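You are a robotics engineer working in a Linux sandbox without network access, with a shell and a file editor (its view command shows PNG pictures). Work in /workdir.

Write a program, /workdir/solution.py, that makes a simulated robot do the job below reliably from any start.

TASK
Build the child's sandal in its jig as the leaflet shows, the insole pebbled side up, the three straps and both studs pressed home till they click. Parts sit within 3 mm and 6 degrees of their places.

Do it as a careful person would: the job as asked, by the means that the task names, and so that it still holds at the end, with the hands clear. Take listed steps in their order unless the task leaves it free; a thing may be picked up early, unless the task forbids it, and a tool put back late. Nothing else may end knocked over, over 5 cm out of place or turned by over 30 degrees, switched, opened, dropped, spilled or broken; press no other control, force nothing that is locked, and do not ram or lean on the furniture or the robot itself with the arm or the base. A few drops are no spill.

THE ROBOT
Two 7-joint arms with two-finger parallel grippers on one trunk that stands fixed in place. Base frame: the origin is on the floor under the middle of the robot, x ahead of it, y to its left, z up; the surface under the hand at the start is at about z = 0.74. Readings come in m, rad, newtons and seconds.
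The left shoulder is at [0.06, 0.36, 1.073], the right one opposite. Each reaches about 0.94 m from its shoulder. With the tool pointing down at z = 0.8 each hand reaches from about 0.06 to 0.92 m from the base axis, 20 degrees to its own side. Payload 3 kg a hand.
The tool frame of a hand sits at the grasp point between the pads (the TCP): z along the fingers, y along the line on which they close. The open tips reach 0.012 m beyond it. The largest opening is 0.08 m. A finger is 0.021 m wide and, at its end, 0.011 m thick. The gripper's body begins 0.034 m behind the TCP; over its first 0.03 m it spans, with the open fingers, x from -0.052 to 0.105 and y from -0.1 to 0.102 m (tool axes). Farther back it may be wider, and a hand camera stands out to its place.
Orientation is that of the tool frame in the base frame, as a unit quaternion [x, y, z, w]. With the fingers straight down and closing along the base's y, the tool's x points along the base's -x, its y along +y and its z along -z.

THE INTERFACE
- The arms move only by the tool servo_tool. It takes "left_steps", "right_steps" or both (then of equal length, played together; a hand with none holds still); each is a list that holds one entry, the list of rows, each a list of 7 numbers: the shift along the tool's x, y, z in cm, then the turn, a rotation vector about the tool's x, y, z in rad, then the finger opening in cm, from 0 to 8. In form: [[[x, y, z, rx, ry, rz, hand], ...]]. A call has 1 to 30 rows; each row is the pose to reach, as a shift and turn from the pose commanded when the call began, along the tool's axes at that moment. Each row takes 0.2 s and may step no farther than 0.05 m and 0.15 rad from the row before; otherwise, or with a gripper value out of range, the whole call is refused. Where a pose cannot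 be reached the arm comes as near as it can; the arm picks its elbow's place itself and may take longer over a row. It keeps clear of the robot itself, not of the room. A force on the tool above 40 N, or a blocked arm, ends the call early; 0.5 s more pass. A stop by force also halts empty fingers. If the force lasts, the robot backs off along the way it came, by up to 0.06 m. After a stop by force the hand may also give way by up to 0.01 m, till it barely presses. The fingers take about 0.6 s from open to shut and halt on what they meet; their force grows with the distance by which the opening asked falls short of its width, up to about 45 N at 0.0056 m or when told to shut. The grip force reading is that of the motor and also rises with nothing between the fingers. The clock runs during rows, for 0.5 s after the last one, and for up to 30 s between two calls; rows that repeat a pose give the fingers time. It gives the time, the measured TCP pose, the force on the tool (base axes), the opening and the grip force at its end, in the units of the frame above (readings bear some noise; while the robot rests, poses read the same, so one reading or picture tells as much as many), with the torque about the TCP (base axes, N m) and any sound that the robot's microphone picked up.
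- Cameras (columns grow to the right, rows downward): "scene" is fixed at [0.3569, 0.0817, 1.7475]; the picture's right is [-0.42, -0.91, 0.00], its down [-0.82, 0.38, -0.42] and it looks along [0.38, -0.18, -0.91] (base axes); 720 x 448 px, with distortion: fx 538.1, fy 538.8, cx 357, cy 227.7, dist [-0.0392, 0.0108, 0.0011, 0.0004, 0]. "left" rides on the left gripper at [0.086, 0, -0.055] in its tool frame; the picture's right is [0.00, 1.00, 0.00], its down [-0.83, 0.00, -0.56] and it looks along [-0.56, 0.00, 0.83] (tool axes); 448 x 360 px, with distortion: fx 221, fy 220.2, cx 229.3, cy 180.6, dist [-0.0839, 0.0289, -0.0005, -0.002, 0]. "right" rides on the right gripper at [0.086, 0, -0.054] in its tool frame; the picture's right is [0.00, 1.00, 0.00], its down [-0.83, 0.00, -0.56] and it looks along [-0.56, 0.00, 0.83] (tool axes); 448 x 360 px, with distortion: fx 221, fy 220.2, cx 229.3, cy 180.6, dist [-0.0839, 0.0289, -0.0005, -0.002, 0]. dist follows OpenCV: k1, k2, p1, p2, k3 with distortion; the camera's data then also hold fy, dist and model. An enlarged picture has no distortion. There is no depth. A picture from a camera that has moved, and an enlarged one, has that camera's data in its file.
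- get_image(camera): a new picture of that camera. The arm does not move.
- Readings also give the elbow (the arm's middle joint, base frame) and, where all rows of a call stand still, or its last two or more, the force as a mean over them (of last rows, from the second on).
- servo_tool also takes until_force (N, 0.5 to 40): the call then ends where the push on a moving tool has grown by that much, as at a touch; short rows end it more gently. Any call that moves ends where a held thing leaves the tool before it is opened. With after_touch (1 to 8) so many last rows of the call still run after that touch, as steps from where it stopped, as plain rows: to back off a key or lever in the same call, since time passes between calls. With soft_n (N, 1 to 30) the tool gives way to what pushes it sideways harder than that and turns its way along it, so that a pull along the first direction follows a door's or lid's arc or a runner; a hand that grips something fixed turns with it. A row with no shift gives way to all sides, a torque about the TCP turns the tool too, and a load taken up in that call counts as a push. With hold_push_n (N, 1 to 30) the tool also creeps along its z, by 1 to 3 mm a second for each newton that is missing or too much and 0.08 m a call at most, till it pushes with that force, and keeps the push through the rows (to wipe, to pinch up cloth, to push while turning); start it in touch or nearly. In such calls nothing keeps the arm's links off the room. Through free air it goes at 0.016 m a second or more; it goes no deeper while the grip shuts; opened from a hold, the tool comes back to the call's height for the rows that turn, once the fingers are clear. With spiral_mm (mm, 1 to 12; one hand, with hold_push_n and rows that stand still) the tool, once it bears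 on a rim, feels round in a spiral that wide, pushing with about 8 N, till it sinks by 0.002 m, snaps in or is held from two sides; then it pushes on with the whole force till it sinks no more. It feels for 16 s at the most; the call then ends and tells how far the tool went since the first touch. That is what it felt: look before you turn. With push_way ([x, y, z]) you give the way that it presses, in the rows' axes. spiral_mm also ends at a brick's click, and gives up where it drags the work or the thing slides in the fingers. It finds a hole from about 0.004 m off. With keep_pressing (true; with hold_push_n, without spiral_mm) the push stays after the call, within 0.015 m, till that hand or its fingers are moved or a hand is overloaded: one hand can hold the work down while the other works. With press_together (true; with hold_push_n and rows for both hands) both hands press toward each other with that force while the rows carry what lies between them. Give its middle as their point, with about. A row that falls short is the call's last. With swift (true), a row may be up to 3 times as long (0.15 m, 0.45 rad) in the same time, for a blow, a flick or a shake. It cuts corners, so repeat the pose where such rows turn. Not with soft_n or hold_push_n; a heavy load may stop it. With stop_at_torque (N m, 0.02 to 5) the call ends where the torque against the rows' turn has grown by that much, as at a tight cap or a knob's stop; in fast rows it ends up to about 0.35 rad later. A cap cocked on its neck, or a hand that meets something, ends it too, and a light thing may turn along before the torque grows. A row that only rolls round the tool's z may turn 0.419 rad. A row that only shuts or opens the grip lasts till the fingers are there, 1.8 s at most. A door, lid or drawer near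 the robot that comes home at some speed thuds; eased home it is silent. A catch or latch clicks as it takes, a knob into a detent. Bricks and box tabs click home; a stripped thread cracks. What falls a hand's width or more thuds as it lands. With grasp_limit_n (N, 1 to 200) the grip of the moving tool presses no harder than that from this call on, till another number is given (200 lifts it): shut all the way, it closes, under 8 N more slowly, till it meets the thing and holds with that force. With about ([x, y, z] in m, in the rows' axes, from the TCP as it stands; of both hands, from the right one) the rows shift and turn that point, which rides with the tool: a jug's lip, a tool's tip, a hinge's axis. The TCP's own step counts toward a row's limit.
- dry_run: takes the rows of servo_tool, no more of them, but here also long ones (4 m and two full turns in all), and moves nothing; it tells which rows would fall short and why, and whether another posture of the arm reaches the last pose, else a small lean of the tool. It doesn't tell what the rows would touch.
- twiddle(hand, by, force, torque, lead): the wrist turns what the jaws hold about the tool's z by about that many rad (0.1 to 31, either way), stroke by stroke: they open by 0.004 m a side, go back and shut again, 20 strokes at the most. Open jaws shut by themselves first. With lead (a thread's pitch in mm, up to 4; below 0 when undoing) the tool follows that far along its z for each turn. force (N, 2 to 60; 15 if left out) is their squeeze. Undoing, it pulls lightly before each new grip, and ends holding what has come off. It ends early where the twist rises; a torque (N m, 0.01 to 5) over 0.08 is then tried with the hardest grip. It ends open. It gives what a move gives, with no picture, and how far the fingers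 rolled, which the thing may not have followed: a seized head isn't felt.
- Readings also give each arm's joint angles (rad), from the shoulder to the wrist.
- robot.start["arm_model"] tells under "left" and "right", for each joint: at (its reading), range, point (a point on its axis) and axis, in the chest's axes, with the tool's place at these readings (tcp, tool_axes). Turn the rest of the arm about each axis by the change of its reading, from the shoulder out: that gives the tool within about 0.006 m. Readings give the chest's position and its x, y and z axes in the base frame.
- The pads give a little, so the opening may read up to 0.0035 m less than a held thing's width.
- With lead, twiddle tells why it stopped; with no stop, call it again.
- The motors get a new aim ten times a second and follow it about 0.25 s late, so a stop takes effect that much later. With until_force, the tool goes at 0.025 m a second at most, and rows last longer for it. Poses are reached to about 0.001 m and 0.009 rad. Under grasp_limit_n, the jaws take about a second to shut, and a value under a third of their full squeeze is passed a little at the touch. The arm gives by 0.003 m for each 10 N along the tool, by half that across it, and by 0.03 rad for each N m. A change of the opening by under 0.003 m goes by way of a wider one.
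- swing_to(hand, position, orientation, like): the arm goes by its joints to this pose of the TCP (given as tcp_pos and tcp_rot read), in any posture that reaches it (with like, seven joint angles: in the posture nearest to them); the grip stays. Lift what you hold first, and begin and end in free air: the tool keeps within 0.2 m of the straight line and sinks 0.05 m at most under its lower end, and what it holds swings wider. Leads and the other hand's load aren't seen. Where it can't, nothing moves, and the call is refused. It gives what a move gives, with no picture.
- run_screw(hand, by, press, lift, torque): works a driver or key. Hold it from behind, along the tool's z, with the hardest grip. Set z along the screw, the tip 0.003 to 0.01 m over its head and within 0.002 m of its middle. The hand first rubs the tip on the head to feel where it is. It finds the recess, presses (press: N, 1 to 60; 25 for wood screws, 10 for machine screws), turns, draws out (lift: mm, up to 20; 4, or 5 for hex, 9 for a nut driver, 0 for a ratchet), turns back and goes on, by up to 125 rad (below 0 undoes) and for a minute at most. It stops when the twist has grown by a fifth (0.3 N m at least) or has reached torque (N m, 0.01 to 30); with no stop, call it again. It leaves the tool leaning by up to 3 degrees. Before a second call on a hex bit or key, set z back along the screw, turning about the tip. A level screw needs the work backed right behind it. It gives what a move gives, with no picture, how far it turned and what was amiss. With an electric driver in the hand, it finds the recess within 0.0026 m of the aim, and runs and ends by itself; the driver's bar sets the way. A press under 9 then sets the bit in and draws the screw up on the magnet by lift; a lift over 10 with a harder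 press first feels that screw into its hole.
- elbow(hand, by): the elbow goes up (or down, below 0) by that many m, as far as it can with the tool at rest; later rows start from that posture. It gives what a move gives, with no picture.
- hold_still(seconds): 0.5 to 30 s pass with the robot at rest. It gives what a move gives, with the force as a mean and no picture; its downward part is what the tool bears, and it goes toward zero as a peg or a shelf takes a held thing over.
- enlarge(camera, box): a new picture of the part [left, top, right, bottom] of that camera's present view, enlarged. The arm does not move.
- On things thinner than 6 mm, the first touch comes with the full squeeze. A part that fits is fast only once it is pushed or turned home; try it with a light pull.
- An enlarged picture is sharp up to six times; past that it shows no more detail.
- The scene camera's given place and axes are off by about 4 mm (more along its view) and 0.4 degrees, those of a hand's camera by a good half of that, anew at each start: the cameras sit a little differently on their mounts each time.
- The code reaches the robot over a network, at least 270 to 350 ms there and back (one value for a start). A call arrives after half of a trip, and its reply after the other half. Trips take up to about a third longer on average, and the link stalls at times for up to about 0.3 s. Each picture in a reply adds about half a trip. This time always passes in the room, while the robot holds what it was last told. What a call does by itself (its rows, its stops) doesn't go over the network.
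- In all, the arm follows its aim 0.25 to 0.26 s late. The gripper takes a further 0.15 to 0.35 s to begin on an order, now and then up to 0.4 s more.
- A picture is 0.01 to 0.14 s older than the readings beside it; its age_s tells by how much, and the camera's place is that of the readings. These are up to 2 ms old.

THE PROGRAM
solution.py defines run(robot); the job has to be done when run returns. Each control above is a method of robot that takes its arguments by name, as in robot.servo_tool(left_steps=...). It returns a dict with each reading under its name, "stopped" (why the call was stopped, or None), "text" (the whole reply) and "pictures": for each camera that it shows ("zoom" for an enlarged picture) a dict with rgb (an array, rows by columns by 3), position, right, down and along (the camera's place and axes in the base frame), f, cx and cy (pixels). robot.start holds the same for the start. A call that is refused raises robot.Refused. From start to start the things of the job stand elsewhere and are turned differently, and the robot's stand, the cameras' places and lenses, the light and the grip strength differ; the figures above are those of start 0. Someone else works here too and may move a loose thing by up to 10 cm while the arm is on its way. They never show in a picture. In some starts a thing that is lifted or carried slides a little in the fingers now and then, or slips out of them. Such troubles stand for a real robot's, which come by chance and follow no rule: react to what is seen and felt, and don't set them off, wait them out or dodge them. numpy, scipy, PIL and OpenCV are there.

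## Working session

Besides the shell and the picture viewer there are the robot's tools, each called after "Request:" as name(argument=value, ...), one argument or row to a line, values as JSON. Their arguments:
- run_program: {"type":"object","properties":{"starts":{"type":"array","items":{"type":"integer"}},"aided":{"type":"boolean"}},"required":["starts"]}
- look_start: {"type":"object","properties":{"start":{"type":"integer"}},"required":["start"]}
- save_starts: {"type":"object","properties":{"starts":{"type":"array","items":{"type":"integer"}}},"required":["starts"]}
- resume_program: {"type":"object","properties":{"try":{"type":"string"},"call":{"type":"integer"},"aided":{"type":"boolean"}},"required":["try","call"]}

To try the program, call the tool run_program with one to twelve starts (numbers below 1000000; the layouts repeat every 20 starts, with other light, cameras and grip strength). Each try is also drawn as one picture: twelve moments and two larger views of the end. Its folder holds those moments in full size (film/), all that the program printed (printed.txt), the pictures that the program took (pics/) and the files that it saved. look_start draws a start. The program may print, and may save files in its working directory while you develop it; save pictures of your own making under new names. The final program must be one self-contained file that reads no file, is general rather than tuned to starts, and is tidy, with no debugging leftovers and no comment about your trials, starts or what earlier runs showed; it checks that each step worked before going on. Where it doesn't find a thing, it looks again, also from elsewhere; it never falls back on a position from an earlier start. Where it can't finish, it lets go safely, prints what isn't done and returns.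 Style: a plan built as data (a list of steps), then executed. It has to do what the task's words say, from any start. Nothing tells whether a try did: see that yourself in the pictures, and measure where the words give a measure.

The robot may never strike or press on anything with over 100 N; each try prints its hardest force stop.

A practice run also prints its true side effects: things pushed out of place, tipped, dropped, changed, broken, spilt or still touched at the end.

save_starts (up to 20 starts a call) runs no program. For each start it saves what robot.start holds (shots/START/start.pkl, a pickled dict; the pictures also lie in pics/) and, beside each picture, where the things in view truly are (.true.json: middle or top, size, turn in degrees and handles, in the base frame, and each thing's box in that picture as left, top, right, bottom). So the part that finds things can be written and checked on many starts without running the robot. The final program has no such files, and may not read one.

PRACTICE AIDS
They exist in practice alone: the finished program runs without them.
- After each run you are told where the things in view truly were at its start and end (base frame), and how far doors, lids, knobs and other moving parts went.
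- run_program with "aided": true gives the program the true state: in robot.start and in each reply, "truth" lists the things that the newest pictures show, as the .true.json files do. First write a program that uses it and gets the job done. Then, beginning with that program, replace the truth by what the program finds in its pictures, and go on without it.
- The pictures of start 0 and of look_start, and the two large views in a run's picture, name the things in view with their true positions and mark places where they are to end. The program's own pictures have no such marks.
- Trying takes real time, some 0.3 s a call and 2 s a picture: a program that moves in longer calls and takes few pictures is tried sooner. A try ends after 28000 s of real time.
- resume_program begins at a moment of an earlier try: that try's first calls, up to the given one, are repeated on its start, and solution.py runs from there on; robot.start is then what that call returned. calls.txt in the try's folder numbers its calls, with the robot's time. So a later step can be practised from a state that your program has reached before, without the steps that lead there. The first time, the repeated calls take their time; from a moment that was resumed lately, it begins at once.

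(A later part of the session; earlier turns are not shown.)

```bash
cd /workdir && cat src/70_building.py src/80_plan.py
```

```text
# ---------------------------------------------------------------- building

@dataclass
class Seat:
    """How a part goes in. It meets the mouth `entry` above its place and is guided over the next
    `lead_in`. It may be let go `proud` above its place, or is pushed till it `clicks`."""
    entry: float
    lead_in: float = 0.0
    proud: float = 1.0
    clicks: bool = False


@dataclass
class Looking:
    """A step that only looks, by that method of the Bench."""
    method: Callable


@dataclass
class Fitting:
    """A step that sets a part on a base; `place` is its pose there."""
    part: str
    base: str
    place: np.ndarray
    seat: Seat


@dataclass
class Check:
    """A step that makes sure that some parts are still in their places."""
    parts: tuple


@dataclass
class Load:
    """A part in the fingers: its pose in the tool frame, the grasp, and where it was taken from."""
    name: str
    held: np.ndarray
    grasp: Grasp
    source: np.ndarray

    @property
    def kind(self):
        return KINDS[self.name]


SQUEEZE, BLOCKED, SEATING, CLICKING = 40, 4.5, 9.0, 30.0
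GIVE_ALONG, GIVE_ACROSS = 0.3, 0.15
ROUNDS, ATTEMPTS = 3, 7
EASY_REACH = 830.0
UNTURNED, TURNED = (3, 3, 3, 0.005, 0.005, 0.005), (3, 3, 3, 3, 3, 3)
OTHER_RESTS = {"heel strap": turn(Y, -45), "shank": turn(X, 90),
               **dict.fromkeys(("ring", "core", "pink stud", "yellow stud"), turn(Y, 90))}
PRESS_POINTS = {
    "sole": [(x, 0, RIM + 1) for x in (-70, -35, 70, 85)],
    "cushion": [(0, 0, INSERT)], "shank": [(-14, 0, INSERT), (14, 0, INSERT)],
    "ring": [(0, 0, INSERT)], "core": [(0, 0, INSERT)],
    "insole": [(x, 0, 7.2) for x in (-60, -35, 0, 60, 83)],
    "toe strap": [(0, 0, POST_FOOT["toe strap"] + 7)],
    "instep strap": [(0, 0, POST_FOOT["instep strap"] + 7)],
    "heel strap": [(0, 31, 36.4), (0, -31, 36.4)],
    "pink stud": [(0, 0, 13)], "yellow stud": [(0, 0, 13)],
}


def giving_way(hand):
    """A level shift that takes most of the sideways force off a hand."""
    return 0.6 * GIVE_ACROSS * hand.force * (1, 1, 0)


class Builder:
    """Carries out steps, checking each."""

    def __init__(self, robot):
        self.bench = Bench(robot)
        self.begun, self.done, self.clicks = {}, set(), dict.fromkeys(PARTS, 0)

    def goal(self, step):
        return self.bench.places[step.base] @ step.place

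    def clicked(self, name):
        """Whether a part has clicked in and not popped out again, going by what was heard while
        it was worked on."""
        for hand in self.bench.hands:
            self.clicks[name], hand.clicks = max(0, self.clicks[name] + hand.clicks), 0
        return self.clicks[name] > 0

    # ------------------------------------------------------------ taking and letting go

    def grip(self, name, carry):
        bench, hand, kind = self.bench, carry.hand, KINDS[name]
        at, width = bench.places[name], carry.grasp.width
        target = at @ carry.grasp.tool
        across = (target @ turn(X, -carry.grasp.skew))[:3, 1]
        upward = unit(Z - across[2] * across)
        bench.travel(hand, target)
        hand.set_fingers(width + 2 * carry.gap)
        view = hand.look(bench.centre(name), kind.mesh.radius + 14)
        fit = best_of(*(refine(kind, at, [view], bench.shapes(name), SLIDING, reaches)
                        for reaches in (FINE[1:], COARSE)))
        distance, turned = mismatch(kind, fit.pose, at)
        if fit.grades[0] is not None and (fit.grade < LIKELY or distance > 1.8 or turned > 4):
            raise Trouble(f"the {name} has moved")
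        bench.snags += [target, target @ turn(Z, 180)]
        near = way_out(kind, at, target, width + 2 * carry.gap, upward) @ target
        above = pose(upward * (hand.aim - near)[2, 3] / upward[2]) @ near
        if np.linalg.norm((above - hand.aim)[:3, 3]) > 2:
            hand.move(above)
        if hand.feel(near, 8, step=5) or hand.feel(target, 5, step=1.5):
            if np.linalg.norm((hand.tool - target)[:3, 3]) > 2.5:
                raise Trouble(f"the fingers met something by the {name}")
            hand.move(shift(z=0.4) @ hand.aim)
        hand.set_fingers(0, grasp_limit_n=SQUEEZE)
        if not carry.grasp.holds(hand.opening):
            hand.set_fingers(width + 2 * carry.gap)
            raise Trouble(f"the fingers did not close on the {name}")
        del bench.snags[-2:]
        hand.load = Load(name, inv(hand.tool) @ bench.places.pop(name), carry.grasp, at)

    def holds_fast(self, hand):
        """Tries a gripped part with a light pull. If the sandal's weight hangs on it, it is let
        down again and counts as clicked in."""
        name = hand.load.name
        for _ in range(2):
            hand.move(pose(giving_way(hand) + 2.5 * Z) @ hand.aim, step=1)
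        weight = hand.weigh()
        self.note("pull", name, weight, hand.force)
        if weight < 0.7:
            return False
        self.set_down(hand, shift(z=-5) @ hand.aim)
        self.clicks[name] = 1
        return True

    def check_load(self, hand):
        """Measures how the part sits in the fingers. One camera tells little about depth, so of
        the poses along its line of sight this takes the one nearest to a slide straight down."""
        load, kind = hand.load, hand.load.kind
        if not load.grasp.holds(hand.opening):
            raise Trouble(f"the {load.name} slipped out of the fingers")
        view = hand.look(apply(hand.tool @ load.held, kind.mesh.centre), kind.mesh.radius + 14)
        at = view.tool @ load.held
        fit = best_of(*(refine(kind, shift(z=-slide) @ at, [view], (), UNTURNED, FINE)
                        for slide in (0, 3.5, 7)))
        turned = refine(kind, fit.pose, [view], (), TURNED, FINE)
        if fit.grade < SURE:
            slid = [view.tool @ shift(x, 0, z) @ load.held
                    for x in (-10, -5, 0, 5, 10) for z in (0, 5)]
            turned = best_of(*(refine(kind, start, [view], (), TURNED, COARSE[1:])
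                               for start in (fit.pose, *slid)))
        self.note("hold", fit.grade, turned.grade, mismatch(kind, turned.pose, at)[1])
        fit = turned if turned.grade > fit.grade + 0.05 else fit
        if fit.grade < LIKELY:
            raise Trouble(f"the {load.name} is not as it should be in the fingers")
        grip = apply(load.grasp.tool, 8 * Z)
        moved, ray = apply(fit.pose, grip) - apply(at, grip), unit(apply(at, grip) - view.eye)
        weights = ray * (2, 2, 0.15)
        depth = -(weights @ moved) / (weights @ ray + (kind.mesh.radius / 70) ** 2)
        load.held = inv(view.tool) @ pose(depth * ray) @ fit.pose
        load.held[1, 3] -= apply(load.held, grip)[1]

    def view_load(self, hand):
        """Measures the load with both cameras, while the hands are near each other."""
        load, kind, at = hand.load, hand.load.kind, hand.tool @ hand.load.held
        centre = apply(at, kind.mesh.centre)
        views = [each.look(centre, kind.mesh.radius + 14) for each in self.bench.hands]
        fingers = [(view.fingers, view.tool) for view in views]
        fit = refine(kind, at, views, fingers, (5, 5, 5, 8, 8, 8))
        self.note("both", fit.grades, mismatch(kind, fit.pose, at))
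        if fit.grade < LIKELY:
            raise Trouble(f"the {load.name} is not as it should be in the fingers")
        load.held = inv(hand.tool) @ fit.pose
        return fit.pose

    def hand_over(self, carry):
        """Passes the load to the other hand. Gives that hand's carry."""
        bench, giver, taker, grasp = self.bench, carry.hand, carry.onward.hand, carry.onward.grasp
        load = giver.load
        bench.travel(giver, carry.goal @ inv(load.held))
        bench.active = [giver, taker]
        bench.glide(taker, giver.tool @ load.held @ grasp.tool @ STANDOFF)
        taker.set_fingers(grasp.width + 3 * PICK_GAP)
        at = self.view_load(giver)
        taker.move(at @ grasp.tool @ shift(z=-30))
        taken = not taker.feel(at @ grasp.tool, 4, step=2)
        if taken:
            taker.set_fingers(0, grasp_limit_n=SQUEEZE)
            taken = grasp.holds(taker.opening)
        if taken:
            rests = np.array(self.resting_poses(load.name) + [load.source])
            access = Access([taker], bench.relief(), [grasp], rests, PICK_GAP, DROP)
            rest = rests[access.cost.argmin()]
            giver.load, taker.load = None, Load(load.name, inv(taker.tool) @ at, grasp, rest)
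        free = giver if taken else taker
        free.set_fingers(free.opening + 3 * PICK_GAP)
        free.move(free.aim @ shift(z=-30), step=5)
        free.move(free.aim @ shift(z=30) @ STANDOFF)
        if not taken:
            raise Trouble(f"the {taker.side} hand did not get hold of the {load.name}")
        self.view_load(taker)
        return carry.onward

    def aim_load(self, hand, goal, proud):
        """The tool's pose that puts the load at its goal, and how far above that it must let go."""
        load = hand.load
        access = Access([hand], self.bench.relief(), [Grasp(inv(load.held), load.grasp.width)],
                        goal @ load.kind.twins(), -1.5, proud + 3)
        cost = access.cost.ravel()
        if access.clear[0, 0] and np.linalg.norm(rotvec(access.tools[0, 0] @ inv(hand.aim))) < 0.2:
            cost[0] = -10 if access.lift[0, 0] < proud + 1.5 else 10
        if not np.isfinite(cost.min()):
            raise Trouble(f"the {load.name} has slid too far in the fingers")
        return access.tools[cost.argmin(), 0], access.lift[cost.argmin(), 0]

    def bring(self, hand, goal, seat):
        """Carries the load to just above the mouth of its place. Gives what aim_load gives."""
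        self.bench.travel(hand, goal @ inv(hand.load.held))
        self.check_load(hand)
        tool, lift = self.aim_load(hand, goal, seat.proud)
        correction = np.linalg.norm(rotvec(tool @ inv(hand.aim)))
        if correction > 0.25:
            self.bench.travel(hand, tool)
        elif correction > 0.06:
            hand.move(shift(z=(hand.aim - tool)[2, 3]) @ tool)
        if hand.feel(shift(z=max(seat.entry, lift) + 7) @ tool, 8, step=5):
            self.bench.snags.append(tool)
            raise Trouble(f"the {hand.load.name} met something on its way down")
        self.check_load(hand)
        return self.aim_load(hand, tool @ hand.load.held, seat.proud)

    def release(self, hand, at, rise=0.5):
        """Takes the push off the load, opens just wide enough and rises. A finger that has come
        to bear on something is eased off it first, or it would drag that up."""
        give = hand.force * (GIVE_ACROSS, GIVE_ACROSS, GIVE_ALONG) * (hand.force[2] > 2)
        hand.move(pose(give + rise * Z) @ hand.aim, step=2)
        load, hand.load = hand.load, None
        self.bench.places[load.name] = at
        hand.set_fingers(hand.opening + 5.2)
        if np.linalg.norm(hand.force[:2]) > 1.5:
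            hand.move(pose(giving_way(hand) + 0.8 * unit(hand.force * (1, 1, 0))) @ hand.aim)
        clear = way_out(load.kind, hand.aim @ load.held, hand.aim, load.grasp.width + 2) @ hand.aim
        hand.move(clear, shift(z=8) @ clear, step=4)

    def set_down(self, hand, tool):
        """Lowers the load till it stands on something, and leaves it there."""
        if not hand.feel(shift(z=4) @ tool, 6, step=3):
            hand.feel(shift(z=-1) @ tool, 3.5)
        self.release(hand, hand.tool @ hand.load.held, 1.0)

    def put_aside(self, carry):
        hand, tool = carry.hand, carry.goal @ carry.grasp.tool
        if carry.grasp.slack:
            self.bench.travel(hand, tool)
        else:
            tool, lift = self.bring(hand, carry.goal, Seat(0, proud=DROP))
            tool = shift(z=lift) @ tool
        self.set_down(hand, tool)

    def make_safe(self):
        """Puts back what a hand still holds, or notes where a part was lost."""
        bench = self.bench
        for hand in bench.hands:
            for _ in range(3):
                load = hand.load
                if load and hand.opening < max(load.grasp.width - 8, 0.8):
                    height = hand.tool[2, 3] - (load.source @ load.grasp.tool)[2, 3]
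                    bench.places[load.name] = shift(z=-height) @ hand.tool @ load.held
                    hand.load = None
                elif load:
                    try:
                        bench.travel(hand, load.source @ load.grasp.tool)
                        self.set_down(hand, load.source @ load.grasp.tool)
                    except Trouble as trouble:
                        print(f"While putting the {load.name} back, {trouble}.")

    def recover(self, step):
        """After a trouble: empties the hands and measures the other loose parts again."""
        self.make_safe()
        self.bench.look_for([name for name in PARTS if name not in (step.part, *self.done)])

    def withdraw(self):
        """Leaves the hands empty and clear of the work."""
        self.make_safe()
        for hand in self.bench.active:
            for _ in range(ROUNDS):
                try:
                    self.bench.glide(hand, hand.park)
                    break
                except Trouble as trouble:
                    print(f"While withdrawing, {trouble}.")

    def follow_jig(self):
        """Tells whether the work has moved. A bare sole that has ridden up is put back; if the jig
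        has shifted, all that is built is moved along with it."""
        places, name = self.bench.places, "sole" if "sole" in self.done else "jig"
        before = places[name]
        self.bench.measure(name)
        at, places[name] = places[name], before
        if apply(at - before, JIG_ENDS)[:, 2].max() > 4:
            bare = "insole" not in self.begun
            if bare:
                self.fit(self.begun["sole"])
            return bare
        twist = np.r_[(at - before)[:2, 3], 0, rotvec(at @ inv(before)) * Z]
        if np.linalg.norm(twist * (1, 1, 0, 0, 0, 70)) < 1.3:
            return False
        for part in ("jig", *self.done):
            places[part] = nudge(places[part], twist, before[:3, 3])
        return True

    # ------------------------------------------------------------ setting parts in

    def way_in(self, hand, seat):
        """The direction in which a blocked part has to move: with the push of a lead-in, or else
        away from the side on which it bears."""
        force, torque, load = hand.force, hand.torque, hand.load
        if seat.lead_in:
            return unit(force * (1, 1, 0))
        at = hand.tool @ load.held
        lever = apply(at, load.kind.mesh.centre) - hand.tool[:3, 3]
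        bearing = np.cross(Z, torque - np.cross(lever, force))
        sides = bearing @ at[:3, :3] / np.ptp(load.kind.mesh.points, axis=0)
        return -unit(at[:3, :2] @ sides[:2] * (1, 1, 0))

    def find_mouth(self, hand, tool, seat, lift):
        """Feels for the way in, till the part is past the lead-in. Tells whether it got there."""
        aside, height = np.zeros(3), max(seat.entry, lift) + 1.5
        inside = max(seat.entry - seat.lead_in - 1.6, lift + 1.4)
        for _ in range(28):
            hand.move(pose(aside + height * Z) @ tool, step=1.5)
            reached = (hand.tool - tool)[2, 3]
            self.note("mouth", height, reached, aside[:2], (hand.tool - tool)[:2, 3], hand.force, hand.torque)
            if reached < inside:
                return True
            if hand.force[2] > BLOCKED * (2 if seat.lead_in else 1):
                aside, height = 0.8 * aside + 0.65 * self.way_in(hand, seat), reached + 0.7
            else:
                aside, height = aside + giving_way(hand), max(height - 2.2, lift)
        return False

    def push(self, hand, name, seat, depth):
        """Presses down by that depth and a little more, giving way to the sides. Stops at a firm
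        push; for a part that has yet to click, at a hard one."""
        bottom = hand.tool[2, 3] - depth - (2 if seat.clicks else 0.6)
        for _ in range(14):
            limit = CLICKING if seat.clicks and not self.clicked(name) else SEATING
            if hand.tool[2, 3] < bottom or hand.force[2] > limit:
                break
            down = 0.5 + min(2, hand.tool[2, 3] - bottom, GIVE_ALONG * (limit - hand.force[2]))
            hand.move(pose(giving_way(hand) - down * Z) @ hand.aim, step=0.8)
            self.note("push", hand.tool[2, 3] - bottom, hand.force, hand.torque, self.clicks[name])

    def insert(self, step, carry):
        hand, seat = carry.hand, step.seat
        tool, lift = self.bring(hand, carry.goal, seat)
        inside = self.find_mouth(hand, tool, seat, lift)
        if seat.clicks and not inside:
            raise Trouble(f"the {step.part} found no way in")
        if inside and lift > 1 and not seat.clicks:
            hand.feel(shift(z=lift - 0.8) @ tool, 3)
        elif inside:
            self.push(hand, step.part, seat, (hand.tool - tool)[2, 3] - lift)
        self.release(hand, tool @ hand.load.held, 1.0 if lift > 1 else 0.5)

    def press(self, step):
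        """Coaxes a part that is nearly in place: shut fingers draw it over and press it down."""
        bench, name, kind = self.bench, step.part, KINDS[step.part]
        at, goal = bench.places[name], self.goal(step)
        if kind.flips and at[2, 2] < 0:
            at = at @ kind.twins()[-1]
        points = np.array(PRESS_POINTS[name])
        taps = pinches((0, 0, 0), [turn(Z, azimuth) for azimuth in range(0, 360, 45)], 0, {0: 0})
        spots = np.array([pose(point) for point in apply(at, points)])
        access = Access(bench.hands, bench.relief(name), taps, spots, 0, 1.5)
        cost = access.cost - 10 * apply(at - goal, points)[:, 2:]
        if not np.isfinite(cost.min()):
            raise Trouble(f"no finger can get at the {name}")
        number, spot, tap = np.unravel_index(cost.argmin(), cost.shape)
        hand, tool = bench.hands[number], access.tools[spot, tap]
        bench.travel(hand, tool)
        hand.set_fingers(0)
        if hand.feel(shift(z=10) @ tool, 6, step=5):
            raise Trouble(f"the fingers met something above the {name}")
        hand.feel(shift(z=-16) @ tool, 3.5)
        astray = apply(goal - at, points[spot] if name in LONG_PARTS else kind.mesh.centre)
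        if not step.seat.clicks:
            over = pose((astray + np.clip(astray, -1.5, 1.5)) * (1, 1, 0) - 1.5 * Z)
            hand.move(shift(z=-1) @ hand.aim, over @ hand.aim, step=0.8)
        self.push(hand, name, step.seat, 3 + abs(astray[2]))
        hand.move(shift(z=25) @ hand.aim, step=4)

    # ------------------------------------------------------------ steps

    def free_spots(self, name):
        """Free, flat patches of the bench, some for each hand and one for both, where a part can be
        left for a while. The long parts have room only where they lay at first."""
        bench, kind = self.bench, KINDS[name]
        if name in LONG_PARTS:
            return [bench.first_seen[name]]
        relief, room = bench.relief(name), int(kind.mesh.radius) + 18
        highest = relief.grown(room)
        lowest = cv2.erode(relief.maps[0], np.ones((2 * room - 24,) * 2, np.uint8))
        jig, spots = bench.places["jig"], []
        ahead = np.arange(room - BENCH_FRONT, EASY_REACH - jig[0, 3], 10)
        grid = np.meshgrid(ahead, np.arange(-440, 441, 10), [0])
        grid = apply(jig, np.stack(grid, -1).reshape(-1, 3))
        cells = tuple((grid[:, :2] - Relief.CORNER).astype(int).T)
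        grid[:, 2] = highest[cells]
        free = (highest[cells] - lowest[cells] < 1.5) & (grid[:, 2] < TABLE + BOARD + 2)
        crowding = relief.grown(room + 45)[cells] - grid[:, 2]
        for y, spread, count in ((0, 0.5, 1), (200, 2, 2), (-200, 2, 2)):
            effort = np.hypot(grid[:, 0] - 540, (grid[:, 1] - y) / spread) + 2 * crowding
            for _ in range(count):
                choice = np.where(free & (grid[:, 1] * y >= 0), effort, np.inf)
                if np.isfinite(choice.min()):
                    spots.append(grid[choice.argmin()])
                    free &= np.linalg.norm(grid - spots[-1], axis=1) > 110
        return spots

    def resting_poses(self, name):
        kind, relief, spots = KINDS[name], self.bench.relief(name), self.free_spots(name)
        swing = 360 // kind.turns if kind.turns and name not in LONG_PARTS else 45
        others = rest_at(kind, relief, spots, OTHER_RESTS[name]) if name in OTHER_RESTS else []
        return rest_at(kind, relief, spots, np.eye(4), swing) + others

    def plan(self, step):
        """The part to move next and its carry. If no hand can take the step's part to its place,
        that is a loose part that is in the way, or the part itself, out into the open."""
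        bench, name = self.bench, step.part
        middle = np.array([max(540, bench.centre("jig")[0] - 70), 0, TABLE])

        def carry_without(*others):
            return plan_carry(bench.hands, bench.relief(name, *others), name, bench.places[name],
                              self.goal(step), step.seat.proud, lambda: self.resting_poses(name),
                              middle)

        carry = carry_without()
        if carry:
            return name, carry
        ends = np.array([bench.centre(name), self.goal(step)[:3, 3]])
        gaps = {other: np.linalg.norm(bench.centre(other) - ends, axis=1).min()
                for other in PARTS if other in bench.places and other not in (name, *self.done)}
        near = [other for other in sorted(gaps, key=gaps.get)[:3] if gaps[other] < 200]
        for part in [*filter(carry_without, near), name, *near]:
            if part != name:
                bench.examine(part)
            spots = [spot for spot in self.free_spots(part)
                     if part == name or np.linalg.norm(spot - ends, axis=1).min() > 130]
            carry = plan_removal(bench.hands, bench.relief(part), part, bench.places[part], spots)
            if carry:
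                return part, carry
        raise Trouble(f"no hand can take the {name} to its place")

    def offset(self, step):
        """Measures a part and its base. Gives how far the part is from its place. As it cannot
        sink into its base, a little of that is put down to the measurement."""
        bench, kind = self.bench, KINDS[step.part]
        bench.examine(step.part)
        if mismatch(kind, bench.places[step.part], self.goal(step))[0] < 12 and step.base != "jig":
            fit = refine(KINDS[step.base], bench.places[step.base], bench.latest_views,
                         bench.shapes(step.base), (1, 1, 0.01, 0.005, 0.005, 0.1), FINE[1:])
            if fit.grade > LIKELY:
                bench.places[step.base] = fit.pose
        at, goal = bench.places[step.part], self.goal(step)
        sunk = np.clip((apply(goal, kind.mesh.centre) - apply(at, kind.mesh.centre))[2], 0, 3)
        return mismatch(kind, shift(z=sunk) @ at, goal)

    def settle(self, step):
        """Notes a part as done: level and at its height, but where it was measured to the sides."""
        at, goal, kind = self.bench.places[step.part], self.goal(step), KINDS[step.part]
        twins = goal @ kind.twins()
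        twin = twins[np.linalg.norm(rotvec(at @ inv(twins)), axis=1).argmin()]
        centre = apply(goal, kind.mesh.centre)
        aside = (apply(at, kind.mesh.centre) - centre) * (1, 1, 0)
        spin = rotvec(at @ inv(twin)) * Z * bool(kind.turns)
        self.bench.places[step.part] = nudge(goal, np.r_[aside, spin], centre)
        self.done.add(step.part)

    def fit(self, step, covered=False):
        """Works on a part till it is measured in its place and, if it is one that clicks, was heard
        or felt to be fast. One that has clicked or is covered by others is only pressed, as lifting
        it would lift the sandal."""
        self.begun[step.part], presses = step, 0
        self.done.discard(step.part)
        for attempt in range(ATTEMPTS):
            try:
                distance, turned = self.offset(step)
                clicked = self.clicked(step.part)
                in_place = distance < min(2 + presses / 5, 2.5) and turned < 4
                if in_place and (clicked or not step.seat.clicks):
                    self.settle(step)
                    return
                if attempt and self.follow_jig():
                    continue
                nearly_in = distance < step.seat.entry + 1.5 and turned < 30
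                if nearly_in and (presses < 2 or covered or clicked):
                    presses += 1
                    self.press(step)
                    continue
                name, carry = self.plan(step)
                self.grip(name, carry)
                if in_place and name == step.part and self.holds_fast(carry.hand):
                    continue
                carry.hand.move(shift(z=15) @ carry.hand.aim, step=4)
                presses = self.clicks[step.part] = 0
                if carry.onward:
                    carry = self.hand_over(carry)
                if carry.final:
                    self.insert(step, carry)
                else:
                    self.put_aside(carry)
            except Trouble as trouble:
                print(f"{step.part}: {trouble}; looking again.")
                self.recover(step)
                if step.part not in self.bench.places:
                    raise
        raise Trouble(f"the {step.part} would not go in")

    def look(self, step):
        step.method(self.bench)

    def check(self, step):
        bench = self.bench
        self.follow_jig()
        views = bench.look_twice(bench.centre("sole") + 10 * Z, 115, distance=230)
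        for name in step.parts:
            if name in self.done:
                kind, at, others = KINDS[name], bench.places[name], bench.shapes(name)
                fit = fit_at_rest(kind, at, views, others, FINE)
                self.note("check", name, fit.grades, mismatch(kind, fit.pose, at))
                distance, turned = mismatch(kind, fit.pose, self.goal(self.begun[name]))
                if fit.grade >= LIKELY and distance <= 2.2 and turned <= 5:
                    continue
            self.fit(self.begun[name], covered=name in LONG_PARTS)

    def carry_out(self, step):
        """Does one step of the plan, and starts it over a few times if it fails."""
        actions = {Looking: self.look, Fitting: self.fit, Check: self.check}
        for rounds_left in reversed(range(ROUNDS)):
            try:
                return actions[type(step)](step)
            except (Trouble, ValueError) as trouble:
                if not rounds_left:
                    raise Trouble(trouble) from trouble
                print(f"Starting the step over, because {trouble}.")
                self.make_safe()


# ---------------------------------------------------------------- the job

POCKET = Seat(entry=BED - POCKET_FLOOR, proud=15)
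SOCKET = Seat(entry=TAB, lead_in=3.5, clicks=True)
POST = Seat(entry=7, lead_in=2, clicks=True)

PLAN = [
    Looking(Bench.find_jig),
    Looking(Bench.survey),
    Fitting("sole", "jig", shift(), Seat(entry=10, lead_in=4)),
    Fitting("cushion", "sole", shift(*POCKETS["cushion"], POCKET_FLOOR), POCKET),
    Fitting("shank", "sole", shift(*POCKETS["shank"], POCKET_FLOOR), POCKET),
    Fitting("ring", "sole", shift(*POCKETS["ring"], POCKET_FLOOR), POCKET),
    Fitting("core", "ring", shift(), POCKET),
    Check(("cushion", "shank", "ring", "core")),
    Fitting("insole", "sole", shift(z=BED), Seat(entry=RIM - BED, proud=3)),
    Fitting("toe strap", "sole", shift(*SOCKETS["toe strap"], RIM), SOCKET),
    Fitting("instep strap", "sole", shift(*SOCKETS["instep strap"], RIM), SOCKET),
    Fitting("heel strap", "sole", shift(*SOCKETS["heel strap"], RIM), SOCKET),
    Fitting("pink stud", "toe strap", shift(z=POST_FOOT["toe strap"]), POST),
    Fitting("yellow stud", "instep strap", shift(z=POST_FOOT["instep strap"]), POST),
    Check(("sole", "insole", "toe strap", "instep strap", "heel strap",
           "pink stud", "yellow stud")),
]


def run(robot):
    builder = Builder(robot)
    try:
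        for step in PLAN:
            builder.carry_out(step)
        print("The sandal is built.")
    except Trouble as trouble:
        missing = [step.part for step in PLAN
                   if isinstance(step, Fitting) and step.part not in builder.done]
        print(f"Stopped, because {trouble}. Not done: {', '.join(missing) or 'the last check'}.")
    builder.withdraw()
```

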